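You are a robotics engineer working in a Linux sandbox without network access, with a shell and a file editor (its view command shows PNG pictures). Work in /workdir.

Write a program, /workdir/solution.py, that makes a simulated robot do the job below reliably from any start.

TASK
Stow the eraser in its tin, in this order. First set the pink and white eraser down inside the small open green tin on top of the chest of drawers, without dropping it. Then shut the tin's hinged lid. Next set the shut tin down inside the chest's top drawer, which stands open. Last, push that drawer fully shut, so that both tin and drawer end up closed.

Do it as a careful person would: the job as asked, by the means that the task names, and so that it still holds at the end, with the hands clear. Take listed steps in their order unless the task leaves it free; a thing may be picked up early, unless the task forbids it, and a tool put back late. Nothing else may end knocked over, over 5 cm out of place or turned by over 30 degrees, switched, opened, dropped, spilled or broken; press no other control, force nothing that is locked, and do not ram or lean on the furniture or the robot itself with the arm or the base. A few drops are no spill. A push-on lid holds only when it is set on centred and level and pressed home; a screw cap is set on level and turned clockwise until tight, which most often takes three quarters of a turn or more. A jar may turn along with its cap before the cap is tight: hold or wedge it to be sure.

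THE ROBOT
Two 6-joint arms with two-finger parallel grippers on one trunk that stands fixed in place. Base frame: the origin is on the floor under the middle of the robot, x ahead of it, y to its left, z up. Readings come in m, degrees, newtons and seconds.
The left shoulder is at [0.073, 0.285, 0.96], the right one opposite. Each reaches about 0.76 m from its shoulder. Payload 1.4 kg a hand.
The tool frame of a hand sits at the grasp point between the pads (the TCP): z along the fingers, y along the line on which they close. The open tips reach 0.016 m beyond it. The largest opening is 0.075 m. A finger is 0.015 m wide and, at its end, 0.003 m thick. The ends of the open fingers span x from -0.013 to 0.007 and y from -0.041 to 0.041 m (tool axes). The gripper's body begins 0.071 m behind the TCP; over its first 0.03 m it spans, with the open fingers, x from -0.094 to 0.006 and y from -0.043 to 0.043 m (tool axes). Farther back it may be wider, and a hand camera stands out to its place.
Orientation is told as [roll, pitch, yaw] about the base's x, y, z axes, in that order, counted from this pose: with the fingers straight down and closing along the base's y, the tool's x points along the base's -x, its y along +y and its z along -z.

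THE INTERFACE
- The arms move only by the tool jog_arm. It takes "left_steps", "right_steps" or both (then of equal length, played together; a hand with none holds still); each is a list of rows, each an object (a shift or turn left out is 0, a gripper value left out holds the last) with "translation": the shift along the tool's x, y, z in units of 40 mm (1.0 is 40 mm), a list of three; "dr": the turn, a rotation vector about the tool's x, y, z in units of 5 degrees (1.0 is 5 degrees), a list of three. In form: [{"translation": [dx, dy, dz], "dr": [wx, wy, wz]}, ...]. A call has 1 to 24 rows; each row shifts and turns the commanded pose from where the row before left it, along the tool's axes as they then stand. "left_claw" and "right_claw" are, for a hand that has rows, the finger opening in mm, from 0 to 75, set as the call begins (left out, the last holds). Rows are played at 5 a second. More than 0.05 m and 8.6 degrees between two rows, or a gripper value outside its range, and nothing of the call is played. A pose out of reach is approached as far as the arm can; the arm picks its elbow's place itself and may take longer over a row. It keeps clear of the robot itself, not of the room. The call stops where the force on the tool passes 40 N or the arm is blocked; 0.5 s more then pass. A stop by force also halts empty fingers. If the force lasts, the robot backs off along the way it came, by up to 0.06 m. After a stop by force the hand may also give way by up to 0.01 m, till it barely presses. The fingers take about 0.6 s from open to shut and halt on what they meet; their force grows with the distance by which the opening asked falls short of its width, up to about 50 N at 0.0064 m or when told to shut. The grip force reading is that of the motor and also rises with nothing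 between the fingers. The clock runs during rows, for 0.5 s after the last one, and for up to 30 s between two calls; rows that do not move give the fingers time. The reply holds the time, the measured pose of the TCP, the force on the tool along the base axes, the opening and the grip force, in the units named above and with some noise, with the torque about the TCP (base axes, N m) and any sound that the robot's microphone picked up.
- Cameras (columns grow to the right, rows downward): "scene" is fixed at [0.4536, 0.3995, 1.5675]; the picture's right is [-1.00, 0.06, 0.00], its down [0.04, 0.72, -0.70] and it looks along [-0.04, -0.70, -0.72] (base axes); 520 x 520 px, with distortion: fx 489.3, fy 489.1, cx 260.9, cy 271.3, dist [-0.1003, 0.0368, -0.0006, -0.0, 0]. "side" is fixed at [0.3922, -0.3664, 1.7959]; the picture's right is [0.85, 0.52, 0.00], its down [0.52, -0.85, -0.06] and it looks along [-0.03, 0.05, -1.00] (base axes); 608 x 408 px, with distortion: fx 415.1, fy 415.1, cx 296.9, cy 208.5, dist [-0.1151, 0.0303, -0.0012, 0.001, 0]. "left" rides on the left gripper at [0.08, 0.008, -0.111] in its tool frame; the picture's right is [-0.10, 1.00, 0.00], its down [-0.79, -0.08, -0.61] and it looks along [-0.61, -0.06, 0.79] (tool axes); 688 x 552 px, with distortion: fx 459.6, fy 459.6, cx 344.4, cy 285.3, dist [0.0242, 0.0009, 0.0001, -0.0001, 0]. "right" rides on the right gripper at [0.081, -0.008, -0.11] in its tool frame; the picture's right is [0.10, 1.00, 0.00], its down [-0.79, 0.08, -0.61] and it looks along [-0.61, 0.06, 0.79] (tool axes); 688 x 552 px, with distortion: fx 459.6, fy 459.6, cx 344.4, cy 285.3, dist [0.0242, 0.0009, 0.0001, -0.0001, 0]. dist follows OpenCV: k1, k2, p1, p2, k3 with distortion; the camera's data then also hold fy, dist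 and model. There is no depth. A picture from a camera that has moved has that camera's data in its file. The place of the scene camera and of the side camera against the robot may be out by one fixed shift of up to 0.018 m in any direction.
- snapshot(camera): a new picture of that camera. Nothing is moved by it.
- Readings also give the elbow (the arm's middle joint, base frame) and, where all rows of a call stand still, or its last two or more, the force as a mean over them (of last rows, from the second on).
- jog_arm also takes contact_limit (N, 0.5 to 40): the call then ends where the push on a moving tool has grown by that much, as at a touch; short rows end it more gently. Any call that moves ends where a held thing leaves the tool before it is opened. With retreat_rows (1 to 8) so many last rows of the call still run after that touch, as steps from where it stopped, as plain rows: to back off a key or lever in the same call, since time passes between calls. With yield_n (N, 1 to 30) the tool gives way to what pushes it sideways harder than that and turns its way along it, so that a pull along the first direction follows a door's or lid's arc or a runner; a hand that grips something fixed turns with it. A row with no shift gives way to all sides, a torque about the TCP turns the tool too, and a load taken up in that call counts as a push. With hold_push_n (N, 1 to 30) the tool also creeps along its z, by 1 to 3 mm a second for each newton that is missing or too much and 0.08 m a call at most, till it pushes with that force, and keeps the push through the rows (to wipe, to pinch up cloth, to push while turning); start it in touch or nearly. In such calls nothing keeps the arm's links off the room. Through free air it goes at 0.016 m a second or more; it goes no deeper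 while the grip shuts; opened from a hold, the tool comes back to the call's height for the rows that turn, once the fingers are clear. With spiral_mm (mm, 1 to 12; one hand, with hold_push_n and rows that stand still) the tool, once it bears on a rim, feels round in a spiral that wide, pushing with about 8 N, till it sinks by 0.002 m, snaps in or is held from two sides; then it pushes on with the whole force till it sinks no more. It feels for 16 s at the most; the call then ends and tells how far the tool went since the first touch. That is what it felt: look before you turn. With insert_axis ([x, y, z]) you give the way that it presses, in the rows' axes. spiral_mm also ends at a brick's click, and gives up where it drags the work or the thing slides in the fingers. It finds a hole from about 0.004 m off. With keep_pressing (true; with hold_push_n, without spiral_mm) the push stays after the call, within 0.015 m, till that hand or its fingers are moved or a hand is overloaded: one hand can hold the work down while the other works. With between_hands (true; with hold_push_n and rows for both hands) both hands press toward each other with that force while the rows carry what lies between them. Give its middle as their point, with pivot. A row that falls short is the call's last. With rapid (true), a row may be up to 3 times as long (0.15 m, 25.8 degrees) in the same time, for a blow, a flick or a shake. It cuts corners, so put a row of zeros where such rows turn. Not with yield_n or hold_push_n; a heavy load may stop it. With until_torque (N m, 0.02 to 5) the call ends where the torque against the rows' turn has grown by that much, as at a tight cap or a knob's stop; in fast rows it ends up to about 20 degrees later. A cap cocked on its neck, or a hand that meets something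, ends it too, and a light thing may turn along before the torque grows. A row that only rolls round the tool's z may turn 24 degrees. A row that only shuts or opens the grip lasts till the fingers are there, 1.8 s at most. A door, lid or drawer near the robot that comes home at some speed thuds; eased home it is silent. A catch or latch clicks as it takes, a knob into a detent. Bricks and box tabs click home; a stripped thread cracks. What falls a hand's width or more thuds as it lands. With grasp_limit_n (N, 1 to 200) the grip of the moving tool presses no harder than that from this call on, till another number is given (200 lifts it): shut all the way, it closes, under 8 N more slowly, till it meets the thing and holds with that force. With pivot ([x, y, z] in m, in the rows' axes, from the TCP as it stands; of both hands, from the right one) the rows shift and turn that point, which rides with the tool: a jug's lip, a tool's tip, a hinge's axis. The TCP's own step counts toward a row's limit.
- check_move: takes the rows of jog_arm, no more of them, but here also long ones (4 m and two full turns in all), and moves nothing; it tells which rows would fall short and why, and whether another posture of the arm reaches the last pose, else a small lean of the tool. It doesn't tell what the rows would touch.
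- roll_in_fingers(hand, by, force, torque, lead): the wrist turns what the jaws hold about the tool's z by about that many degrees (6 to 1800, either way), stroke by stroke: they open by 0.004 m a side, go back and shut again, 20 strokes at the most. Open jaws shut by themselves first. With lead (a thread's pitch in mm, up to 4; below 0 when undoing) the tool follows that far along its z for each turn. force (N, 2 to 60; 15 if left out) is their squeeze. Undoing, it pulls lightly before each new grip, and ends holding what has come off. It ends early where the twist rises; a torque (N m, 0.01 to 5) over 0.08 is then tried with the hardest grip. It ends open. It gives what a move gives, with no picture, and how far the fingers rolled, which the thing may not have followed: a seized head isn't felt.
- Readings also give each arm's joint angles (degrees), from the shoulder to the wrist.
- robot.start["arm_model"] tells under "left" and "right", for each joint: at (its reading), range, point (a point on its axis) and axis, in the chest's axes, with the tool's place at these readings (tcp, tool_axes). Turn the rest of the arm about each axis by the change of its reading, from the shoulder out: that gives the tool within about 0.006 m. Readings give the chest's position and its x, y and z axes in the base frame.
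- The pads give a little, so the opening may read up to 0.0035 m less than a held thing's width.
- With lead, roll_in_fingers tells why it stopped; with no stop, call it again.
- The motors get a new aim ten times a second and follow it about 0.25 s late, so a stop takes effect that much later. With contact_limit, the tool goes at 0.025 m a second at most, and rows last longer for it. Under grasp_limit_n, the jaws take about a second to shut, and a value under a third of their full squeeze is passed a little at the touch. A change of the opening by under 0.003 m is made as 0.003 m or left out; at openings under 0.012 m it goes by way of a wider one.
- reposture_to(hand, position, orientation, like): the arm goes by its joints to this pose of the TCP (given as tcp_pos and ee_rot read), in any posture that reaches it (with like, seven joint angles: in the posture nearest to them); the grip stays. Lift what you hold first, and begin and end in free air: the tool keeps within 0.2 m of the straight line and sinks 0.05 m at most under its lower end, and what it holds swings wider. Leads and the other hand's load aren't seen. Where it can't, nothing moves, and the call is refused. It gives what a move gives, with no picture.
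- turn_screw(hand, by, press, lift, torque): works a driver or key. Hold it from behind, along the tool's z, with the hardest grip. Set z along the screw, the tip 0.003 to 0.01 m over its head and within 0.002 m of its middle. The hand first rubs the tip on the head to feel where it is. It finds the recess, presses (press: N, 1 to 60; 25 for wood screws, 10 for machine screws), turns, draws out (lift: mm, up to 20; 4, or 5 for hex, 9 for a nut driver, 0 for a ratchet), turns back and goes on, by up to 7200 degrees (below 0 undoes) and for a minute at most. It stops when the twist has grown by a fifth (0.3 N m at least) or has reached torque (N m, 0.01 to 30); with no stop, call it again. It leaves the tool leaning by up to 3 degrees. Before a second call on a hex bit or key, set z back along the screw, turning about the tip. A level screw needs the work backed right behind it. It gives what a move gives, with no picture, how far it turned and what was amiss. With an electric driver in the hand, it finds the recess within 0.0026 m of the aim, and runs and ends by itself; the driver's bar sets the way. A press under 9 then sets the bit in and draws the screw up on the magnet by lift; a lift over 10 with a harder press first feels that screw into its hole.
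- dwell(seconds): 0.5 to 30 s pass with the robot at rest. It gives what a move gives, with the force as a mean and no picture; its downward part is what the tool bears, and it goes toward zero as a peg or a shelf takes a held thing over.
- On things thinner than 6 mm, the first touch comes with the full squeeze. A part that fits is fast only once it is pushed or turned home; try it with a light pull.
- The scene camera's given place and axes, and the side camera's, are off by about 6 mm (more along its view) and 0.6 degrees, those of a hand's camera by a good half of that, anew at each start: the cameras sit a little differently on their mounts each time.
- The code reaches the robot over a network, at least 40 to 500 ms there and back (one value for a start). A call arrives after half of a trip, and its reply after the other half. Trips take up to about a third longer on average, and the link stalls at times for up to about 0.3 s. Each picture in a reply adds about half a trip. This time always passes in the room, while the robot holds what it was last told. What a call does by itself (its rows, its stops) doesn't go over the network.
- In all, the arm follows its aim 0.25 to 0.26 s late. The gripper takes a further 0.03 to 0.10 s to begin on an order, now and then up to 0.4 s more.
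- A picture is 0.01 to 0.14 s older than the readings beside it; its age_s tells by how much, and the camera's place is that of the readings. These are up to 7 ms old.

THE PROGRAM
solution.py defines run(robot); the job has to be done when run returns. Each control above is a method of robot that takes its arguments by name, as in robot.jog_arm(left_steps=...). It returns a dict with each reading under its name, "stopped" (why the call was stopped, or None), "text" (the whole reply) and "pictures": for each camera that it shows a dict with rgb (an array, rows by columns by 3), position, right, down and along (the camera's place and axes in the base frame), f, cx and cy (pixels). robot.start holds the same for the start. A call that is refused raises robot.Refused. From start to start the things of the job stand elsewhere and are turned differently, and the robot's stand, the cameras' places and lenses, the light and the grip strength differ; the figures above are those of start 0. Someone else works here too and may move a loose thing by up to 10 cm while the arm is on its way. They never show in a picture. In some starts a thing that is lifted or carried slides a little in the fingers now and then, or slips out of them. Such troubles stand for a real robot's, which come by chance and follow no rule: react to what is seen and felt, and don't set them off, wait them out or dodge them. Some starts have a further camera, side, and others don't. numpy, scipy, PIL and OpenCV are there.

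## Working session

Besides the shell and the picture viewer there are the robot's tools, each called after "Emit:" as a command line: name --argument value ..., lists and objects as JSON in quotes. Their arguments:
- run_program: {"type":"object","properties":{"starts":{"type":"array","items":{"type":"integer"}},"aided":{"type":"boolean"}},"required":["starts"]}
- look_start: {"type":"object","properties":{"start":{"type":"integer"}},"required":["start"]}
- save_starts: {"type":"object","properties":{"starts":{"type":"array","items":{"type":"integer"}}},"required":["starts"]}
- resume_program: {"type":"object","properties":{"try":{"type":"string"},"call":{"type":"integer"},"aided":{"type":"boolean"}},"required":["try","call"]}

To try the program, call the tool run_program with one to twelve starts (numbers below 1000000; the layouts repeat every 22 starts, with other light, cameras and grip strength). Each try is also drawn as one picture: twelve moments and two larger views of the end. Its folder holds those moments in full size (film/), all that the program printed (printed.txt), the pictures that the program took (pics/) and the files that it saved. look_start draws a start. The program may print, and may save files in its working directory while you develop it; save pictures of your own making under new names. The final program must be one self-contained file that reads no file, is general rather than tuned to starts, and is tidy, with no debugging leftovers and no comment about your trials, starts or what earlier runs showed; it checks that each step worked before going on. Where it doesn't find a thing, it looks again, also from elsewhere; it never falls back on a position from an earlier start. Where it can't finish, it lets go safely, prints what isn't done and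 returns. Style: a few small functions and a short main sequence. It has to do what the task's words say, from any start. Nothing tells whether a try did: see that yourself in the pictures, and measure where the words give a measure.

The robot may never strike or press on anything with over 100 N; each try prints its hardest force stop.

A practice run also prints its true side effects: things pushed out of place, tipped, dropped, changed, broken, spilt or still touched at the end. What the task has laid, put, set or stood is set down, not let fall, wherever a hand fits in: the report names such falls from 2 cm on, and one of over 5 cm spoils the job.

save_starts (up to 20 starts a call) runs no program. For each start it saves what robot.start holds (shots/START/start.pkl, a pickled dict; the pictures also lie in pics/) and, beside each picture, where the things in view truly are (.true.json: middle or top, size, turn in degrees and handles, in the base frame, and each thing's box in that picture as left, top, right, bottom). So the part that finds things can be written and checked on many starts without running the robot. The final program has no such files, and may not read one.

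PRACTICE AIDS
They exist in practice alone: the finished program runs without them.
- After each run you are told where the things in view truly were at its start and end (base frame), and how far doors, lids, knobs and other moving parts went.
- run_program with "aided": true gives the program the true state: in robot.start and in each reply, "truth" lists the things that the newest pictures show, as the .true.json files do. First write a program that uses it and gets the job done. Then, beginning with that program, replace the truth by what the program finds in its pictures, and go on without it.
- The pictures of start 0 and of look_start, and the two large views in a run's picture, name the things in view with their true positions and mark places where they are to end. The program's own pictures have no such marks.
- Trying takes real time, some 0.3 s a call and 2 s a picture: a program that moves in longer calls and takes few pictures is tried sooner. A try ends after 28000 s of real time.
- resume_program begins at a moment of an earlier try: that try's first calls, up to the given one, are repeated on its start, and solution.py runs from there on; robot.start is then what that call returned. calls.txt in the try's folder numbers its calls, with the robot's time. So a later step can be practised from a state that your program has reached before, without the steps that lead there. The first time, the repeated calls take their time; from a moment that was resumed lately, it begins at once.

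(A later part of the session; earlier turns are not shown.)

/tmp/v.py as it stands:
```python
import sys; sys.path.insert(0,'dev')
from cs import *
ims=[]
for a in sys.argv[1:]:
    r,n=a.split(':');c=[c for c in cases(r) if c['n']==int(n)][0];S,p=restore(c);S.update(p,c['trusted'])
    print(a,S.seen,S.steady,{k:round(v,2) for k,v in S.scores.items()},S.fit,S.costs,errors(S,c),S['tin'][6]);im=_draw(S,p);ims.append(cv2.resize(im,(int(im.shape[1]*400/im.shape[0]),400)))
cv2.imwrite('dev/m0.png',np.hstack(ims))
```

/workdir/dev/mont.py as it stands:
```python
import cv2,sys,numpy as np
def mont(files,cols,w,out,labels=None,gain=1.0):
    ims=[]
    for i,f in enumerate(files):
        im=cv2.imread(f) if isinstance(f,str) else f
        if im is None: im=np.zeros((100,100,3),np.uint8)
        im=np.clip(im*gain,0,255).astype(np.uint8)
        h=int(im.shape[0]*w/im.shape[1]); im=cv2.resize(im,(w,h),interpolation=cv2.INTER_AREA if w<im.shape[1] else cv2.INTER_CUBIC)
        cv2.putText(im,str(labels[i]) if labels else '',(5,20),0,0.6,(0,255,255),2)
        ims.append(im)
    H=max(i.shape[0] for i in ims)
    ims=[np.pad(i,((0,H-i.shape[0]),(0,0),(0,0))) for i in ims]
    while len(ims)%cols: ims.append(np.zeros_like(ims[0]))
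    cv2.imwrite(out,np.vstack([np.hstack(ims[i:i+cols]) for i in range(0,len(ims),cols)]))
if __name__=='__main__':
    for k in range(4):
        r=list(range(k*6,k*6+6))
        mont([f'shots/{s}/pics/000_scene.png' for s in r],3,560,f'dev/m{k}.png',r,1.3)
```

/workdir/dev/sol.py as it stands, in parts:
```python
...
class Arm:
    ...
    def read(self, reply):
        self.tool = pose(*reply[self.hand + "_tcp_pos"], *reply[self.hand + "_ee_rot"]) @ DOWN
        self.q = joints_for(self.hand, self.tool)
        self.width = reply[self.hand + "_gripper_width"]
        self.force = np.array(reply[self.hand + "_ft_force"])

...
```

```bash
cd /workdir; cat src/e_arm.py src/f_plans.py; cat dev/lg.py dev/v.py dev/cs.py
```

```text
# ---------------------------------------------------------------- moving the arm

class Trouble(Exception):
    """Something went otherwise than planned."""


class Arm:
    """Drives one arm through joint angles, making up for the friction in its joints."""

    FRICTION = np.array([0.17, 0.5, 0.27, 0.2, 0.2, 0.25])

    def __init__(self, robot, hand):
        self.robot, self.hand = robot, hand
        self.read(robot.start)
        self.aim, self.claw = self.tool, 75
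        self.way, self.bias = np.zeros(6), np.zeros(6)
        self.mount = inv(self.tool) @ Picture(hand, robot.start["pictures"][hand]).frame

    def read(self, reply):
        self.tool = pose(*reply[self.hand + "_tcp_pos"], *reply[self.hand + "_ee_rot"]) @ DOWN
        self.q = joints_for(self.hand, self.tool)
        self.width = reply[self.hand + "_gripper_width"]
        self.force = np.array(reply[self.hand + "_ft_force"])

    def jog(self, rows, **options):
        """Play the rows; tells why they were stopped, if they were."""
        for first in range(0, len(rows), 24):
            steps = {self.hand + "_steps": rows[first:first + 24], self.hand + "_claw": self.claw}
            reply = self.robot.jog_arm(**steps, **options)
            self.read(reply)
            if reply["stopped"]:
                self.aim = self.tool
                return reply["stopped"]
        return None

    def follow(self, waypoints, speed=0.15, touching=False, **options):
        """Go through these joint readings. In free air, learn from how far short of the last one the arm rests."""
        rows, last = [], self.q
        for q in between(self.hand, [self.q, *waypoints], speed / 5):
            self.way = np.where(np.abs(q - last) > 0.04, np.sign(q - last), self.way)
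            aim = links(self.hand, q + self.bias + self.way * self.FRICTION)[-1]
            shift, turn = step_between(self.aim, aim)
            rows.append({"translation": (shift / 0.04).tolist(), "dr": (turn / 5).tolist()})
            self.aim, last = aim, q
        stopped = self.jog(rows + [{}], **options)
        if not stopped and not touching:
            if np.abs(last - self.q).max() > 5:
                self.aim = self.tool
                return "the arm fell short of its aim"
            self.bias += (last - self.q).clip(-0.7, 0.7)
        return stopped

    def grip(self, width, **options):
        if self.claw != 1000 * width:
            self.claw = 1000 * width
            self.jog([{}] * 6, **options)


def between(hand, waypoints, step):
    """Joint angles along straight joint moves, with the tool going at most about this far from one to the next."""
    path = []
    for a, b in zip(waypoints, waypoints[1:]):
        tools = [links(hand, q)[-1] for q in np.linspace(a, b, 5)]
        shift, turn = np.linalg.norm([step_between(*pair) for pair in zip(tools, tools[1:])], axis=2).max(axis=0)
        count = math.ceil(4 * max(shift / step, turn / min(6.5, 300 * step), 0.01))
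        path += list(np.linspace(a, b, count + 1)[1:])
    return path


# ---------------------------------------------------------------- planning

PLATFORM = Box((-0.06, 0.17), (-0.42, 0.42), (0.84, 0.9))
COLUMN = Box((-0.07, 0.07), (-0.07, 0.07), (0, 1.6), 0.07)
TIN_WALLS = [Box((-0.04, 0.04), (0.0225, 0.0275), (0, 0.026)), Box((-0.04, 0.04), (-0.0275, -0.0225), (0, 0.026)),
             Box((0.035, 0.04), (-0.025, 0.025), (0, 0.026)), Box((-0.04, -0.035), (-0.025, 0.025), (0, 0.026))]


def hand_spheres(width):
    """Spheres (x, y, z, radius) that cover the hand with a little to spare, in the tool frame."""
    z, back, front, thickness = np.array(FINGER[::-1]).T
    spheres = [(x, side * (width / 2 + y), level, np.interp(level, (-0.07, -0.01), (0.003, 0)))
               for level in np.linspace(-0.07, FINGER_TIP, 15) for side in (-1, 1)
               for x in np.linspace(np.interp(level, z, back), np.interp(level, z, front), 7)
               for y in (0, np.interp(level, z, thickness))]
    spheres += [(x, y, level, 0.013) for x in np.linspace(-0.09, -0.003, 6) for y in np.linspace(-0.033, 0.033, 5)
                for level in (-0.07, -0.095)]
    spheres += [(-0.044, 0, level, 0.036) for level in np.linspace(-0.19, -0.11, 4)]
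    spheres += [(x, 0, -0.118, 0.016) for x in (0.01, 0.035, 0.06)] + [(0.085, 0, -0.118, 0.034)]
    return np.array(spheres)


class Planner:
    """Checks poses of the tool, given in the chest's frame, for reach and for room."""

    def __init__(self, scene, width, without=None, opening=None):
        self.hand, self.chest, self.tool = scene.arm.hand, scene.frame("chest"), scene.tool()
        self.offsets = scene["joints"][:6].copy()
        self.shoulder = (inv(self.chest) @ SHOULDER[self.hand])[:3, 3]
        self.spheres = hand_spheres(width)
        drawer = pose(-scene["chest"][6] if opening is None else -opening)
        self.boxes = [(np.eye(4), CHEST_TOP, 0), (inv(self.chest), PLATFORM, 0.02), (inv(self.chest), COLUMN, 0.02)]
        self.boxes += [(drawer, box, 0.001) for box in [DRAWER_FRONT, *DRAWER_WALLS]]
        for name in scene.known & set(SHAPES) - {scene.held, without, "eraser"}:
            for frame, box in parts(name, scene[name]):
                self.boxes += [(frame, wall, 0 if name == "tin" else 0.012) for wall in (TIN_WALLS if box is TIN else [box])]
        load = carry(DOWN, corners(scene.held, scene[scene.held])[::3]) if scene.held else np.zeros((0, 3))
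        self.load = np.c_[load, np.zeros(len(load))]

    def joints(self, tool, margin):
        """Joint readings that bring the tool there and stay this far inside their ranges, or None."""
        q = joints_for(self.hand, self.chest @ tool)
        if q is None or np.any(np.abs(q - self.offsets - JOINT_RANGE.mean(axis=0)) > np.ptp(JOINT_RANGE, axis=0) / 2 - margin):
            return None
        return q - self.offsets

    def room(self, path, loaded=False):
        """The least distance between the arm and the things around it along these joint readings."""
        spheres = np.vstack([self.spheres, self.load]) if loaded else self.spheres
        centres, radii = [], []
        for q in path:
            _, elbow, forearm, _, tool = inv(self.chest) @ links(self.hand, q + self.offsets)
            centres += [carry(tool, spheres[:, :3]), np.linspace(elbow[:3, 3], forearm[:3, 3], 5),
                        carry(forearm, [(-0.05, 0, WRIST), (-0.08, 0, WRIST)])]
            radii += [spheres[:, 3], [0.045] * 5, [0.038] * 2]
        centres, radii = np.vstack(centres), np.concatenate(radii)
        return min((box.distance(carry(inv(frame), centres)) - radii).min() - margin for frame, box, margin in self.boxes)

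    def choose(self, options, path_of, wanted):
        """Of (cost, ...) options, the cheapest whose path is in reach and has room: (cost, first pose of that path)."""
        best = (math.inf, None)
        for cost, *details in sorted(options, key=lambda option: option[0]):
            if cost >= best[0]:
                break
            tools = path_of(*details)
            path = list(itertools.takewhile(lambda q: q is not None, (self.joints(tool, 4) for tool in tools)))
            if len(path) == len(tools):
                room = self.room(path)
                cost += 5000 * max(wanted - room, 0) + min(np.linalg.norm(step_between(self.tool, tools[0])[1]), 20) / 8
                if room > -0.001 and cost < best[0]:
                    best = cost, tools[0]
        return best

    def bearing(self, point):
        x, y = point[:2] - self.shoulder[:2]
        return math.degrees(math.atan2(y, x))

    def leaned(self, tool, angle):
        """The pose with the fingers swung this far away from the shoulder."""
        outward = pose(*tool[:3, 3], yaw=self.bearing(tool[:3, 3]))
        return outward @ pose(pitch=-angle) @ inv(outward) @ tool

    def raised(self, tool, height):
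        """The pose lifted to at least this height, leaning as little as its reach allows."""
        leaning = (self.leaned(up(tool, max(height - tool[2, 3], 0)), angle) for angle in sorted(range(-30, 50), key=abs))
        return next((option for option in leaning if self.joints(option, 3) is not None), tool)

    def straight(self, start, goal):
        """Waypoints that keep the tool on the straight line, unless it has to turn far."""
        shift, turn = step_between(start, goal)
        count = math.ceil(np.linalg.norm(shift) / 0.025 + 1e-6) if np.linalg.norm(turn) < 45 else 1
        waypoints = []
        for share in np.linspace(0, 1, count + 1)[1:]:
            step = pose(*share * shift)
            step[:3, :3] = cv2.Rodrigues(np.radians(share * turn))[0]
            waypoints.append(self.joints(start @ step, 0))
        if waypoints[-1] is None:
            raise Trouble("a pose is out of reach")
        return [q for q in waypoints if q is not None]

    def route(self, q, goal):
        """Waypoints from the present readings to the goal, no higher than is needed to clear everything."""
        routes = [self.straight(self.tool, goal)]
        enough = min(self.room([q, routes[0][-1]], True) - 0.002, 0.015)
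        rooms = [self.room(between(self.hand, [q, *routes[0]], 0.008), True)]
        for height in (0.04, 0.06, 0.08, 0.11, 0.14, 0.17):
            if rooms[-1] > enough:
                break
            start, end = self.raised(self.tool, height), self.raised(goal, height)
            routes.append(self.straight(self.tool, start) + self.straight(start, end)[-1:] + self.straight(end, goal))
            rooms.append(self.room(between(self.hand, [q, *routes[-1]], 0.008), True))
        if max(rooms) < min(enough, 0) - 0.003:
            raise Trouble("the way is blocked")
        return routes[np.argmax(rooms)]


# ---------------------------------------------------------------- where to grip, set down and push

# For each thing: its body, how far above its underside the fingertips take it, and how much wider they open to let go.
BODY = {"eraser": ERASER, "tin": TIN}
TIP_HEIGHT = {"eraser": 0.004, "tin": 0.008}
PLAY = {"eraser": 0.0025, "tin": 0.007}
DETOUR = 100


def floor_under(point):
    return 0 if point[0] > 0 else DRAWER_FLOOR


def span(name, in_hand):
    """The size of a thing between the fingers, given its pose in the tool frame."""
    return 2 * BODY[name].half[np.abs(in_hand[1, :3]).argmax()]


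def resting(name, in_hand, frame):
    """The tool holding a thing at a frame, lifted till neither the thing nor a fingertip is lower than that frame."""
    tool = frame @ inv(in_hand)
    points = np.vstack([carry(in_hand, BODY[name].points), fingertips(span(name, in_hand) + PLAY[name]) + [0, 0, 0.001]])
    return up(tool, frame[2, 3] - carry(tool, points)[:, 2].min())


def place_in_tin(scene, name, in_hand):
    """The best pose of the tool for setting a thing down in the tin: (cost, pose or None)."""
    def path_of(yaw, pitch, roll, aside):
        tool = resting(name, in_hand, scene.frame("tin") @ pose(0, -aside, TIN_FLOOR, yaw=yaw) @ pose(roll=roll, pitch=pitch))
        return [tool, up(tool, 0.035)]

    options = [(2 * abs(pitch) + abs(roll) + 500 * aside, yaw, pitch, roll, aside) for yaw in (0, 180)
               for pitch in range(-15, 16, 5) for roll in range(-24, 25, 4) for aside in (0, 0.003)]
    return Planner(scene, span(name, in_hand) + PLAY[name] + 0.0015).choose(options, path_of, 0.002)


def place_in_drawer(scene, name, in_hand):
    """The same for the middle of the gap between the drawer's front wall and the chest's top."""
    def path_of(y, yaw, pitch, roll):
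        tool = resting(name, in_hand, pose(gap, y, DRAWER_FLOOR, yaw=yaw) @ pose(roll=roll, pitch=pitch))
        return [up(tool, height) for height in (0, 0.03, 0.06, 0.11, 0.16)]

    gap = (DRAWER_WALLS[0].points[:, 0].max() - scene["chest"][6]) / 2
    options = [(20 * abs(y + 0.12) + 2 * abs(pitch) + 2 * abs(roll), y, yaw, pitch, roll) for y in np.arange(-0.25, 0.01, 0.05)
               for yaw in (90, -90) for pitch in range(-12, 13, 4) for roll in range(-8, 9, 4)]
    return Planner(scene, span(name, in_hand) + PLAY[name], without=name).choose(options, path_of, 0.004)


def place_on_top(scene, name, in_hand):
    """The same for a free spot on the chest's top where the thing is easy to pick up again."""
    def path_of(x, y, yaw):
        tool = resting(name, in_hand, pose(x, y, yaw=yaw))
        return [tool, up(tool, 0.03)]

    planner, options = Planner(scene, span(name, in_hand) + PLAY[name]), []
    others = [scene[other][:2] for other in scene.known & set(SHAPES) - scene.shut_away - {name}]
    for x, y, yaw in itertools.product(np.arange(0.05, 0.3, 0.03), np.arange(-0.35, -0.1, 0.03), range(0, 360, 20)):
        if all(math.dist(other, (x, y)) > 0.105 for other in others):
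            far = max(math.dist(planner.shoulder[:2], (x, y)) - 0.42, 0)
            askew = abs(wrap(yaw - planner.bearing(np.array([x, y])), 180))
            options.append((200 * far + askew / 6 + 50 * math.dist(planner.tool[:2, 3], (x, y)), x, y, yaw))
    return planner.choose(options, path_of, 0.002)


def grip_on(name, yaw, pitch, roll):
    """The tool across a thing, in that thing's frame, with the pads a little behind its middle."""
    turn = pose(yaw=yaw) @ pose(roll=roll) @ pose(pitch=pitch) @ DOWN
    lowest = carry(turn, fingertips(open_width(name, inv(turn))))[:, 2].min()
    x, y, _ = carry(turn, (-0.006, 0, FINGER_TIP - 0.006))
    return pose(-x, -y, TIP_HEIGHT[name] - lowest) @ turn


def open_width(name, in_hand):
    return min(span(name, in_hand) + 0.022, 0.075)


def plan_grip(scene, name, place):
    """The best grip from which a thing can be set down in its place; else one for fetching it nearer first."""
    def path_of(*angles):
        tool = scene.frame(name) @ grip_on(name, *angles)
        return [tool, up(tool, 0.03)]

    def choose(options, yaw):
        return Planner(scene, open_width(name, pose(yaw=yaw))).choose(options, path_of, 0.003)

    plans = [(math.inf, None)]
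    for pitch in sorted(range(-45, 46, 5), key=abs):
        cost, tool = choose([(abs(pitch) / 3 + 1.5 * abs(roll), yaw, pitch, roll) for yaw in (0, 180) for roll in range(-16, 17, 4)], 0)
        if cost < min(plan[0] for plan in plans):
            plans.append((cost + place(scene, name, inv(tool) @ scene.frame(name))[0], tool))
    if min(plan[0] for plan in plans) > DETOUR:
        for side in (0, 90) if name == "eraser" else (0,):
            plans.append(choose([(DETOUR + abs(pitch) / 6 + abs(roll) + abs(skew), side + yaw + skew, pitch, roll)
                                 for yaw in (0, 180) for skew in range(-20, 21, 10)
                                 for pitch in range(-60, 61, 6) for roll in range(-30, 31, 6)], side))
    return min(plans, key=lambda plan: plan[0])


def lid_path(scene, tool):
    """Poses of the shut fingers, turned like this tool: from behind the lid, round the hinge and onto the shut lid."""
    turn = pose(*-tool[:3, 3]) @ tool
    tips = [(0, 0.036, 0.034)] + [(0, 0.04 * math.cos(a), 0.04 * math.sin(a)) for a in np.radians(np.linspace(60, 168, 10))]
    return [pose(*tip) @ turn @ pose(z=-FINGER_TIP) for tip in carry(scene.frame("tin") @ HINGE, tips)]


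def plan_lid(scene):
    """The best pose of the shut fingers behind the open lid."""
    def path_of(yaw, lean):
        path = lid_path(scene, planner.leaned(scene.frame("tin") @ pose(yaw=yaw) @ DOWN, lean))
        q = planner.joints(path[0], 0)
        return path + [up(path[0], 0.03)] if q is not None and planner.room([q]) > 0.003 else [pose(z=-9)]

    planner = Planner(scene, 0)
    options = [(lean + abs(wrap(yaw, 180)) / 6, yaw, lean) for yaw in range(0, 360, 15) for lean in range(0, 61, 5)]
    return Planner(scene, 0, without="tin").choose(options, path_of, 0.003)


def drawer_face(opening):
    return DRAWER_FRONT.points[:, 0].min() - opening


def pushing(opening, y, spin, tilt):
    """The tool with its shut fingertips against the drawer's front, when the drawer stands this far open."""
    turn = pose(pitch=-tilt) @ pose(yaw=spin) @ DOWN
    tips = carry(turn, fingertips(0))
    return pose(drawer_face(opening) - tips[:, 0].max(), y, -0.07 - tips[:, 2].min()) @ turn


def plan_push(scene):
    """Poses from a little before the drawer's front to where it is shut, each leaning as near to 50 degrees as it may."""
    openings = np.linspace(scene["chest"][6] + 0.025, 0, 6)
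    planners = [Planner(scene, 0, opening=opening - 0.007) for opening in openings]
    best = (math.inf, None)
    for y, spin in itertools.product((0, -0.06, 0.06, -0.12, 0.12), range(0, 360, 30)):
        cost, path = 150 * abs(y), []
        for opening, planner in zip(openings, planners):
            if cost < best[0]:
                extra, tool = planner.choose([(abs(tilt - 50) / 5, tilt) for tilt in range(10, 81, 10)],
                                             lambda tilt: [pushing(opening - ahead, y, spin, tilt) for ahead in (0, 0.001)], 0.004)
                cost, path = cost + extra, path + [tool]
        if cost < best[0]:
            best = cost, path
    return best
import sys,re,glob
run=sorted(glob.glob('runs/'+sys.argv[1]))[-1];a,b=map(int,sys.argv[2].split('-')) if len(sys.argv)>2 else (0,999);n=0;last=None
for l in open(run+'/log.txt'):
    l=l.rstrip()
    if l.startswith('PIC'):n=int(l.split()[1])
    if l.startswith('  TRUE'):
        l=' '.join(x.strip() for x in l[6:].split(';') if x.strip().startswith(('eraser','mint')));l=l.replace('mint tin','tin').replace(', ',' ')
        if l==last:continue
        last=l;l='  T '+l
    if l.startswith('     tin'):
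        if 'e' not in sys.argv[3:]:continue
        l='   '+l.split(' open')[0].strip()
    if l.startswith('MOV'):
        if 'm' in sys.argv[3:]:continue
        l=re.sub(r' q \[.*','',l)
    l=re.sub(r' b\d\.\d\d| m\d\.\d\d| s\d\.\d\d','',l)
    l=re.sub(r'(?<=\S) +',' ',l).replace('[ ','[').replace('stow_','').replace('get_ready','ready').replace('>look_at>look','').replace('>look_at','')
    if a<=n<=b:print(l[:200])
import sys; sys.path.insert(0,'dev')
from cs import *
from cs import _draw
ims=[]
for a in sys.argv[1:]:
    r,n=a.split(':');c=[c for c in cases(r) if c['n']==int(n)][0];S,p=restore(c);S.update(p,c['trusted'])
    print(a,S.seen,S.steady,{k:round(v,2) for k,v in S.scores.items()},S.fit,S.costs,errors(S,c),S['tin'][6]);im=_draw(S,p);ims.append(cv2.resize(im,(int(im.shape[1]*400/im.shape[0]),400)))
cv2.imwrite('dev/m0.png',np.hstack(ims))
import sys,pickle,glob,time,types,copy; sys.path.insert(0,'dev')
from tr import *
from sol import *
src=open('dev/hook.py').read(); exec(src[src.index('def _draw'):src.index('_upd =')])
def restore(c):
    S=Scene();st=copy.deepcopy(c['state']);a=st.pop('arm');S.__dict__.update(st);S.arm=a and types.SimpleNamespace(**a);S.debug={};S.fit={};S.costs=0
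    return S,Picture(c['cam'],c['data'])
def cases(g):
    for run in sorted(glob.glob('runs/'+g)):
        try:C=pickle.load(open(run+'/cases.pkl','rb'))
        except OSError:continue
        org,R,yaw=chest(int(run.split('start')[-1]))
        for c in C:
            tr=c['truth'] or [];tr=tr.get('things',tr) if isinstance(tr,dict) else tr
            c['T']={{'mint tin':'tin'}.get(t['name'],t['name']):np.r_[(np.array(t['centre'])-org)@R,t.get('tilt',0),0,t.get('yaw',0)-yaw] for t in tr if 'centre' in t and 'top' not in t}
            c['run']=run[5:];yield c
def errors(S,c):
    o=''
    for a in TRACKED:
        if a in S.seen and a in c['T']:
            F=S.tool()@DOWN@S.frame(a) if S.held==a else S.frame(a);e=(carry(F,bulk(a,S[a])[0][1].centre)-c['T'][a][:3])*1e3
            o+=f' {a[0]}{"H" if S.held==a else ""}{e} {wrap(unpose(F)[5]-c["T"][a][5],360):.1f}'
    return o
```

```bash
cd /workdir; export OMP_NUM_THREADS=1 OPENBLAS_NUM_THREADS=1; ls runs/011_start130; python dev/lg.py 011_start130 0-200 e | cut -c1-260 | tail -70
```

```text
calls.txt
cases.pkl
film
film.png
log.txt
o01.jpg
o02.jpg
o03.jpg
o04.jpg
o05.jpg
o06.jpg
o07.jpg
o08.jpg
o09.jpg
o10.jpg
o100.jpg
o101.jpg
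o102.jpg
o103.jpg
o104.jpg
o105.jpg
o106.jpg
o107.jpg
o108.jpg
o109.jpg
o11.jpg
o110.jpg
o111.jpg
o112.jpg
o113.jpg
o114.jpg
o115.jpg
o116.jpg
o117.jpg
o118.jpg
o119.jpg
o12.jpg
o120.jpg
o121.jpg
o122.jpg
o123.jpg
o124.jpg
o125.jpg
o126.jpg
o127.jpg
o128.jpg
o129.jpg
o13.jpg
o130.jpg
o131.jpg
o132.jpg
o133.jpg
o134.jpg
o135.jpg
o136.jpg
o137.jpg
o138.jpg
o139.jpg
o14.jpg
o140.jpg
o141.jpg
o142.jpg
o143.jpg
o144.jpg
o145.jpg
o146.jpg
o147.jpg
o148.jpg
o149.jpg
o15.jpg
o150.jpg
o151.jpg
o152.jpg
o153.jpg
o154.jpg
o155.jpg
o156.jpg
o157.jpg
o158.jpg
o159.jpg
o16.jpg
o160.jpg
o161.jpg
o162.jpg
o163.jpg
o164.jpg
o165.jpg
o166.jpg
o167.jpg
o168.jpg
o169.jpg
o17.jpg
o170.jpg
o171.jpg
o172.jpg
o173.jpg
o174.jpg
o175.jpg
o176.jpg
o177.jpg
o178.jpg
o179.jpg
o18.jpg
o180.jpg
o181.jpg
o182.jpg
o183.jpg
o184.jpg
o185.jpg
o186.jpg
o187.jpg
o188.jpg
o189.jpg
o19.jpg
o190.jpg
o191.jpg
o192.jpg
o193.jpg
o194.jpg
o195.jpg
o196.jpg
o197.jpg
o198.jpg
o199.jpg
o20.jpg
o200.jpg
o201.jpg
o202.jpg
o203.jpg
o204.jpg
o205.jpg
o206.jpg
o207.jpg
o208.jpg
o209.jpg
o21.jpg
o210.jpg
o211.jpg
o212.jpg
o213.jpg
o214.jpg
o215.jpg
o216.jpg
o217.jpg
o218.jpg
o219.jpg
o22.jpg
o220.jpg
o221.jpg
o222.jpg
o223.jpg
o224.jpg
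o225.jpg
o226.jpg
o227.jpg
o228.jpg
o229.jpg
o23.jpg
o230.jpg
o231.jpg
o232.jpg
o233.jpg
o234.jpg
o235.jpg
o236.jpg
o237.jpg
o238.jpg
o239.jpg
o24.jpg
o25.jpg
o26.jpg
o27.jpg
o28.jpg
o29.jpg
o30.jpg
o31.jpg
o32.jpg
o33.jpg
o34.jpg
o35.jpg
o36.jpg
o37.jpg
o38.jpg
o39.jpg
o40.jpg
o41.jpg
o42.jpg
o43.jpg
o44.jpg
o45.jpg
o46.jpg
o47.jpg
o48.jpg
o49.jpg
o50.jpg
o51.jpg
o52.jpg
o53.jpg
o54.jpg
o55.jpg
o56.jpg
o57.jpg
o58.jpg
o59.jpg
o60.jpg
o61.jpg
o62.jpg
o63.jpg
o64.jpg
o65.jpg
o66.jpg
o67.jpg
o68.jpg
o69.jpg
o70.jpg
o71.jpg
o72.jpg
o73.jpg
o74.jpg
o75.jpg
o76.jpg
o77.jpg
o78.jpg
o79.jpg
o80.jpg
o81.jpg
o82.jpg
o83.jpg
o84.jpg
o85.jpg
o86.jpg
o87.jpg
o88.jpg
o89.jpg
o90.jpg
o91.jpg
o92.jpg
o93.jpg
o94.jpg
o95.jpg
o96.jpg
o97.jpg
o98.jpg
o99.jpg
pics
printed.txt
solution.py
PIC 171 side eraser>find>survey 0.3s seen c steady c 0 c147/153 e0.00 m-0.67 t0.00
   tin [107.7 -178.2 0.0|0.0 0.0 94.5|104.6] er [107.7 -178.7 2.0|0.0 0.0 -85.8|0.0]
MOV eraser>find t364 ok at [205.6 -249.6 136.1] [0.2 -36.6 2.4] err [-0.1 4.5 6.3] F [-9.5 -0.1 -1.6] w 46.1
PIC 172 right eraser>find 0.2s seen c steady c 1 c37/40 e0.00 t0.00
   tin [107.7 -178.2 0.0|0.0 0.0 94.5|104.6] er [107.7 -178.7 2.0|0.0 0.0 -85.8|0.0]
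PIC 173 scene eraser>find>survey 0.6s seen ct steady ct 1 c158/158 t42/42 e0.00 t0.74
   tin [107.7 -178.2 0.0|0.0 0.0 94.5|104.6] er [107.7 -178.7 2.0|0.0 0.0 -85.8|0.0]
PIC 174 side eraser>find>survey 0.4s seen ct steady ct 1 c139/150 t17/19 e0.00 t0.64
   tin [107.7 -178.2 0.0|0.0 0.0 94.5|104.6] er [107.7 -178.7 2.0|0.0 0.0 -85.8|0.0]
MOV eraser>find t370 ok at [-59.9 42. 128.8] [0.3 -6.2 45.3] err [-0.3 1.7 -1.1] F [3.2 2.9 0.8] w 46.1
PIC 175 right eraser>find 0.3s seen c steady c 1 c104/104 e0.00 t0.00
   tin [107.7 -178.2 0.0|0.0 0.0 94.5|104.6] er [107.7 -178.7 2.0|0.0 0.0 -85.8|0.0]
PIC 176 scene survey 0.6s seen c steady c 0 c151/155 e0.00 t0.00
   tin [107.7 -178.2 0.0|0.0 0.0 94.5|104.6] er [107.7 -178.7 2.0|0.0 0.0 -85.8|0.0]
PIC 177 side survey 0.6s seen ct steady ct 5 c138/149 t17/19 e0.00 t0.68
   tin [107.7 -178.2 0.0|0.0 0.0 94.5|104.6] er [107.7 -178.7 2.0|0.0 0.0 -85.8|0.0]
PIC 178 scene eraser>find>survey 0.4s seen c steady c 0 c151/155 e0.00 t0.00
   tin [107.7 -178.2 0.0|0.0 0.0 94.5|104.6] er [107.7 -178.7 2.0|0.0 0.0 -85.8|0.0]
PIC 179 side eraser>find>survey 0.6s seen ct steady ct 5 c139/149 t18/20 e0.00 t0.69
   tin [107.7 -178.2 0.0|0.0 0.0 94.4|104.6] er [107.7 -178.7 2.0|0.0 0.0 -85.8|0.0]
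MOV eraser>find t378 ok at [103.1 -253.9 129.5] [-0.3 -12.1 3.3] err [0.7 -2.3 -0.5] F [-7.1 -0.8 -2.2] w 46.1
PIC 180 right eraser>find 0.4s seen ct steady ct 4 c39/39 t84/92 e0.00 t0.74
   tin [107.7 -178.2 0.0|0.0 0.0 94.5|104.6] er [107.7 -178.7 2.0|0.0 0.0 -85.8|0.0]
PIC 181 scene eraser>find>survey 0.5s seen ct steady ct 1 c158/158 t42/42 e0.00 t0.74
   tin [107.7 -178.2 0.0|0.0 0.0 94.5|104.6] er [107.7 -178.7 2.0|0.0 0.0 -85.8|0.0]
PIC 182 side eraser>find>survey 0.5s seen ct steady ct 1 c141/150 t16/18 e0.00 m-0.58 t0.63
   tin [107.7 -178.2 0.0|0.0 0.0 94.5|104.6] er [107.7 -178.7 2.0|0.0 0.0 -85.8|0.0]
MOV eraser>find t384 ok at [88.9 -64.8 130.3] [0.2 -17.9 24.8] err [-2.7 2.7 0.3] F [6.3 3.3 1.7] w 46.1
PIC 183 right eraser>find 0.2s seen c steady c 0 c17/17 e0.00 t0.00
   tin [107.7 -178.2 0.0|0.0 0.0 94.5|104.6] er [107.7 -178.7 2.0|0.0 0.0 -85.8|0.0]
PIC 184 scene eraser>find>survey 0.7s seen ct steady ct 1 c156/157 t42/42 e0.00 t0.79
   tin [107.7 -178.2 0.0|0.0 0.0 94.5|104.6] er [107.7 -178.7 2.0|0.0 0.0 -85.8|0.0]
PIC 185 side eraser>find>survey 0.5s seen c steady c 0 c143/149 e0.00 t0.00
   tin [107.7 -178.2 0.0|0.0 0.0 94.5|104.6] er [107.7 -178.7 2.0|0.0 0.0 -85.8|0.0]
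MOV eraser>find t388 ok at [-47.9 -151.3 130.6] [-0.1 0.6 21.6] err [2.1 -1.3 0.5] F [4.2 2.5 1.3] w 46.1
PIC 186 right eraser>find 0.4s seen ct steady ct 1 c91/91 t31/31 e0.00 t0.83
   tin [107.7 -178.2 0.0|0.0 0.0 94.5|104.6] er [107.7 -178.7 2.0|0.0 0.0 -85.8|0.0]
PIC 187 scene eraser>find>survey 0.4s seen ct steady ct 1 c142/147 t42/42 e0.00 t0.79
   tin [107.7 -178.2 0.0|0.0 0.0 94.5|104.6] er [107.7 -178.7 2.0|0.0 0.0 -85.8|0.0]
PIC 188 side eraser>find>survey 0.4s seen c steady c 0 c146/153 e0.00 t0.00
   tin [107.7 -178.2 0.0|0.0 0.0 94.5|104.6] er [107.7 -178.7 2.0|0.0 0.0 -85.8|0.0]
MOV eraser>find t394 ok at [205.7 -252.9 133.1] [0. -36.4 2.7] err [0. 1.2 3.2] F [-13.6 0.1 -2.6] w 46.1
PIC 189 right eraser>find 0.2s seen c steady c 1 c37/41 e0.00 t0.00
   tin [107.7 -178.2 0.0|0.0 0.0 94.5|104.6] er [107.7 -178.7 2.0|0.0 0.0 -85.8|0.0]
PIC 190 scene eraser>find>survey 0.5s seen ct steady ct 1 c159/159 t42/42 e0.00 t0.74
   tin [107.7 -178.2 0.0|0.0 0.0 94.5|104.6] er [107.7 -178.7 2.0|0.0 0.0 -85.8|0.0]
PIC 191 side eraser>find>survey 0.4s seen ct steady ct 1 c140/151 t17/19 e0.00 t0.65
   tin [107.7 -178.2 0.0|0.0 0.0 94.5|104.6] er [107.7 -178.7 2.0|0.0 0.0 -85.8|0.0]
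MOV eraser>find t400 ok at [-58.9 41.9 130.1] [0.1 -6.2 45. ] err [0.7 1.7 0.2] F [1.1 0.8 -1.9] w 46.1
PIC 192 right eraser>find 0.3s seen c steady c 1 c103/103 e0.00 t0.00
   tin [107.7 -178.2 0.0|0.0 0.0 94.5|104.5] er [107.7 -178.7 2.0|0.0 0.0 -85.8|0.0]
PIC 193 scene eraser>find>survey 0.4s seen c steady c 0 c151/155 e0.00 t0.00
   tin [107.7 -178.2 0.0|0.0 0.0 94.5|104.5] er [107.7 -178.7 2.0|0.0 0.0 -85.8|0.0]
PIC 194 side eraser>find>survey 0.5s seen ct steady ct 4 c138/148 t18/20 e0.00 t0.69
   tin [107.7 -178.2 0.0|0.0 0.0 94.5|104.5] er [107.7 -178.7 2.0|0.0 0.0 -85.8|0.0]
MOV eraser>find t406 ok at [102.8 -255.2 129.7] [-0.3 -12.1 3.5] err [0.4 -3.7 -0.2] F [-4.9 0.2 -0.3] w 46.1
PIC 195 right eraser>find 0.4s seen ct steady ct 4 c39/39 t82/91 e0.00 t0.74
   tin [107.7 -178.2 0.0|0.0 0.0 94.5|104.5] er [107.7 -178.7 2.0|0.0 0.0 -85.8|0.0]
PIC 196 scene eraser>find>survey 0.5s seen ct steady ct 0 c157/157 t42/42 e0.00 t0.74
   tin [107.7 -178.2 0.0|0.0 0.0 94.5|104.5] er [107.7 -178.7 2.0|0.0 0.0 -85.8|0.0]
PIC 197 side eraser>find>survey 0.4s seen ct steady ct 1 c143/152 t16/18 e0.00 t0.63
   tin [107.7 -178.2 0.0|0.0 0.0 94.5|104.5] er [107.7 -178.7 2.0|0.0 0.0 -85.8|0.0]
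MOV eraser>find t411 ok at [90.4 -64.7 129.8] [0.2 -18.2 24.8] err [-1.2 2.8 -0.2] F [-8.3 -3.3 -2.9] w 46.1
PIC 198 right eraser>find 0.3s seen c steady c 0 c18/18 e0.00 t0.00
   tin [107.7 -178.2 0.0|0.0 0.0 94.5|104.5] er [107.7 -178.7 2.0|0.0 0.0 -85.8|0.0]
PIC 199 scene eraser>find>survey 0.4s seen ct steady ct 1 c155/155 t42/42 e0.00 t0.80
   tin [107.7 -178.2 0.0|0.0 0.0 94.5|104.5] er [107.7 -178.7 2.0|0.0 0.0 -85.8|0.0]
PIC 200 side eraser>find>survey 0.4s seen c steady c 0 c142/148 e0.00 t0.00
   tin [107.7 -178.2 0.0|0.0 0.0 94.5|104.5] er [107.7 -178.7 2.0|0.0 0.0 -85.8|0.0]
MOV eraser>find t415 ok at [-49.4 -151.1 130.6] [-0.3 0.8 21.8] err [0.6 -1.1 0.4] F [2.9 2.2 0.1] w 46.1
```

```bash
cd /workdir; export OMP_NUM_THREADS=1 OPENBLAS_NUM_THREADS=1; python dev/lg.py 011_start130 8-26 m | cut -c1-170; cat dev/ov.py; python dev/ov.py 011_start130 13-20
```

```text
PIC 8 right ready>find 0.3s seen ct steady ct 14 c25/27 t128/137 e0.00 t0.88
PIC 9 right ready>find 0.6s seen ct steady ct 9 c43/43 t120/128 e0.00 t0.85
GRIP eraser 46.0 w 46.1
PIC 10 right eraser>find 0.3s seen cet steady ct 9 t71/73 c21/21 e77/77 e0.94 t0.91
PIC 11 right eraser>find 0.7s seen cet steady cet 13 t52/60 c33/38 e80/81 e0.94 t0.92
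  T eraser: [0.398 -0.61 0.806] yaw -100.0 tilt 0 tin lid: 105.0 tin: [0.486 -0.568 0.813] yaw 49.0 tilt 0
PIC 12 right eraser>pick_up>look 0.3s seen ce steady c 20 c33/33 e97/97 e-0.96 t0.00
  T eraser: [0.408 -0.603 0.806] yaw -99.0 tilt 0 tin lid: 105.0 tin: [0.486 -0.568 0.813] yaw 49.0 tilt 0
PIC 13 right eraser>pick_up>look 0.2s seen cet steady ct 27 t47/54 c36/36 e87/87 e0.89 t0.91
PIC 14 right eraser>pick_up>look 0.6s seen cet steady cet 21 t57/78 c35/35 e81/82 e0.95 t0.91
PIC 15 right eraser>pick_up>look 0.5s seen cet steady cet 20 t39/45 c29/29 e90/90 e0.96 t0.86
GRIP eraser>pick_up 0.0 w 22.1
  T eraser: [0.408 -0.603 0.829] yaw -99.0 tilt 0 tin lid: 105.0 tin: [0.486 -0.568 0.813] yaw 49.0 tilt 0
PIC 16 right eraser>pick_up>look 0.6s seen cet steady cet 7 e29/29 c34/34 t29/39 t0.84
  T eraser: [0.493 -0.576 0.883] yaw -131.0 tilt 1 tin lid: 105.0 tin: [0.486 -0.568 0.813] yaw 49.0 tilt 0
PIC 17 right eraser>set_down>look 0.5s seen cet steady cet 8 e30/30 c32/33 t145/168 t0.88
  T eraser: [0.482 -0.567 0.851] yaw -131.0 tilt 4 tin lid: 105.0 tin: [0.486 -0.568 0.813] yaw 49.0 tilt 0
PIC 18 right eraser>set_down>look 0.3s seen cet steady cet 4 e30/30 c32/32 t112/122 t0.88
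GRIP eraser>set_down 26.5 w 26.1
GRIP eraser 46.0 w 46.1
  T eraser: [0.486 -0.568 0.81] yaw -130.0 tilt 0 tin lid: 105.0 tin: [0.486 -0.568 0.813] yaw 50.0 tilt 0
PIC 19 right eraser>find 0.4s seen t steady t 10 c9/10 t62/83 e0.00 t0.81
PIC 20 right eraser>find 0.5s seen ct steady ct 5 c40/40 t90/96 e0.00 t0.73
PIC 21 scene eraser>find>survey 0.6s seen ct steady ct 1 c156/156 t40/40 e0.00 t0.74
PIC 22 side eraser>find>survey 0.5s seen ct steady ct 1 c140/150 t16/18 e0.00 t0.63
PIC 23 right eraser>find 0.2s seen c steady c 0 c18/18 e0.00 t0.00
PIC 24 scene eraser>find>survey 0.4s seen ct steady ct 1 c160/160 t40/40 e0.00 t0.80
PIC 25 side eraser>find>survey 1.7s seen c steady c 0 c143/149 e0.00 t0.00
PIC 26 right eraser>find 1.0s seen ct steady ct 4 c93/93 t33/33 e0.00 t0.79
import sys; sys.path.insert(0,'dev')
from mont import mont
r=sys.argv[1];ids=[]
for a in sys.argv[2:]:
    ids+=list(range(int(a.split('-')[0]),int(a.split('-')[-1])+1))
import glob;r=sorted(glob.glob(f'runs/{r}'))[-1]
mont([f'{r}/o{i:02d}.jpg' for i in ids],min(4,len(ids)),440 if len(ids)>2 else 688,'dev/m0.png',ids)
```

View /workdir/dev/m0.png

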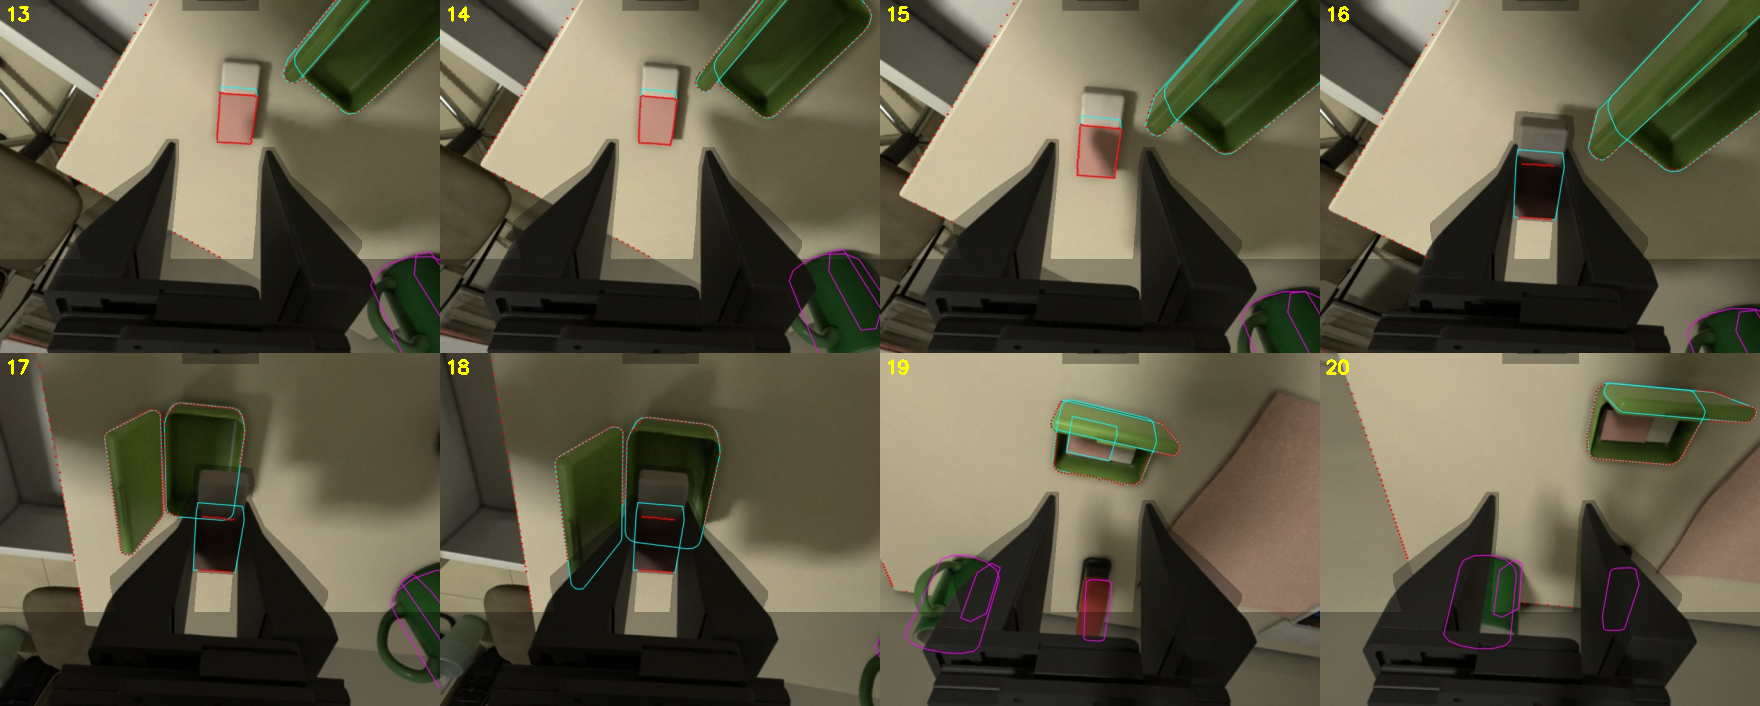

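```bash
cd /workdir; export OMP_NUM_THREADS=1 OPENBLAS_NUM_THREADS=1; cat > dev/jumps.py <<'E'
import sys,re,glob,numpy as np
for run in sorted(glob.glob('runs/'+sys.argv[1])):
    last={};out=[];lines=open(run+'/log.txt').read().split('\n');grips=0;n=0
    for i,l in enumerate(lines):
        if l.startswith('GRIP') and 'pick_up 0.0' in l: grips=1
        if l.startswith('GRIP') and 'set_down' in l: grips=0;last={}
        if l.startswith('PIC'):n=int(l.split()[1])
        if l.startswith('  TRUE'):
            for m in re.finditer(r'([a-z ]+): \[([^\]]*)\] yaw (\S+) tilt (\S+);',l[6:]):
                k=m[1].strip();p=np.array(eval(m[2]))
                if k in last and not grips and np.linalg.norm(p-last[k])>0.004 and p[2]>0.75:out.append(f'{k}@{n+1} {np.linalg.norm(p-last[k])*1e3:.0f}mm')
                last[k]=p
    print(run[5:],n,out,[l.strip() for l in open(run+'/printed.txt') if 'Trying' in l][:3])
E
python dev/jumps.py '009*'; python dev/jumps.py '010*'; python dev/jumps.py '011*'
```

```text
009_start0 45 ['eraser@14 22mm', 'eraser@15 186mm', 'eraser@16 36mm', 'eraser@17 6mm', 'eraser@19 72mm', 'eraser@20 28mm', 'eraser@21 34mm', 'eraser@22 12mm', 'eraser@24 84mm', 'eraser@25 143mm', 'eraser@26 5mm', 'eraser@33 20mm', 'eraser@34 115mm', 'eraser@35 30mm', 'eraser@42 20mm', 'mint tin@42 20mm', 'eraser@43 271mm', 'mint tin@43 273mm', 'eraser@44 31mm', 'mint tin@44 31mm'] ['Trying again: the eraser met something before its place', 'Trying again: the eraser met something before its place', 'Trying again: the eraser met something before its place']
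009_start1 48 [] ['Trying again: the eraser is not where it was', 'Trying again: the eraser is not where it was', 'Trying again: the eraser is not where it was']
009_start4 26 ['eraser@13 24mm', 'eraser@14 134mm', 'eraser@15 39mm', 'eraser@23 33mm', 'mint tin@23 33mm', 'eraser@24 242mm', 'mint tin@24 239mm', 'eraser@25 27mm', 'mint tin@25 27mm'] []
009_start5 25 ['eraser@13 21mm', 'eraser@14 182mm', 'eraser@15 31mm', 'eraser@22 26mm', 'mint tin@22 27mm', 'eraser@23 233mm', 'mint tin@23 233mm', 'eraser@24 28mm', 'mint tin@24 28mm'] []
010_start1 81 ['eraser@20 63mm', 'mint tin@20 64mm', 'eraser@23 145mm', 'mint tin@23 141mm', 'eraser@26 328mm', 'mint tin@26 321mm', 'eraser@27 183mm', 'mint tin@27 184mm', 'eraser@28 9mm', 'mint tin@28 9mm', 'eraser@29 9mm', 'mint tin@29 7mm', 'eraser@30 110mm', 'mint tin@30 112mm', 'eraser@33 269mm', 'mint tin@33 267mm', 'eraser@34 94mm', 'mint tin@34 93mm', 'eraser@35 88mm', 'mint tin@35 90mm', 'eraser@38 140mm', 'mint tin@38 137mm', 'eraser@41 315mm', 'mint tin@41 313mm', 'eraser@44 115mm', 'mint tin@44 112mm', 'eraser@45 67mm', 'mint tin@45 74mm', 'eraser@46 84mm', 'mint tin@46 88mm', 'eraser@47 96mm', 'mint tin@47 101mm', 'eraser@52 154mm', 'mint tin@52 155mm', 'eraser@53 174mm', 'mint tin@53 174mm', 'eraser@56 92mm', 'mint tin@56 94mm', 'eraser@59 91mm', 'mint tin@59 86mm', 'eraser@60 101mm', 'mint tin@60 104mm', 'eraser@63 62mm', 'mint tin@63 62mm', 'eraser@66 67mm', 'mint tin@66 68mm', 'eraser@67 91mm', 'mint tin@67 93mm', 'eraser@70 65mm', 'mint tin@70 65mm', 'eraser@73 71mm', 'mint tin@73 74mm', 'eraser@74 105mm'] ['Trying again: the eraser is not where it was', 'Trying again: the eraser is not to be seen', 'Trying again: the eraser is not where it was']
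010_start10 27 [] []
010_start11 28 [] []
010_start12 39 [] ['Trying again: the tin is not where it was', 'Trying again: the tin is not where it was', 'Trying again: the tin is not where it was']
010_start13 26 ['eraser@18 9mm', 'mint tin@18 9mm'] []
010_start15 34 [] []
010_start16 25 [] []
010_start2 25 [] []
010_start3 26 [] []
010_start7 35 [] []
010_start8 49 [] ['Trying again: the chest is not where it was', 'Trying again: the chest is not where it was', 'Trying again: the chest is not where it was']
010_start9 25 [] []
011_start110 29 [] []
011_start111 33 [] []
011_start114 29 [] []
011_start115 28 [] []
011_start116 25 [] []
011_start118 30 [] []
011_start119 38 [] []
011_start122 27 ['eraser@12 71mm', 'eraser@13 11mm'] []
011_start127 26 [] []
011_start128 25 [] []
011_start129 30 [] []
011_start130 239 ['eraser@12 66mm', 'eraser@13 12mm'] ['Trying again: the eraser is not to be seen', 'Trying again: the eraser is not to be seen', 'Trying again: the eraser is not to be seen']
```

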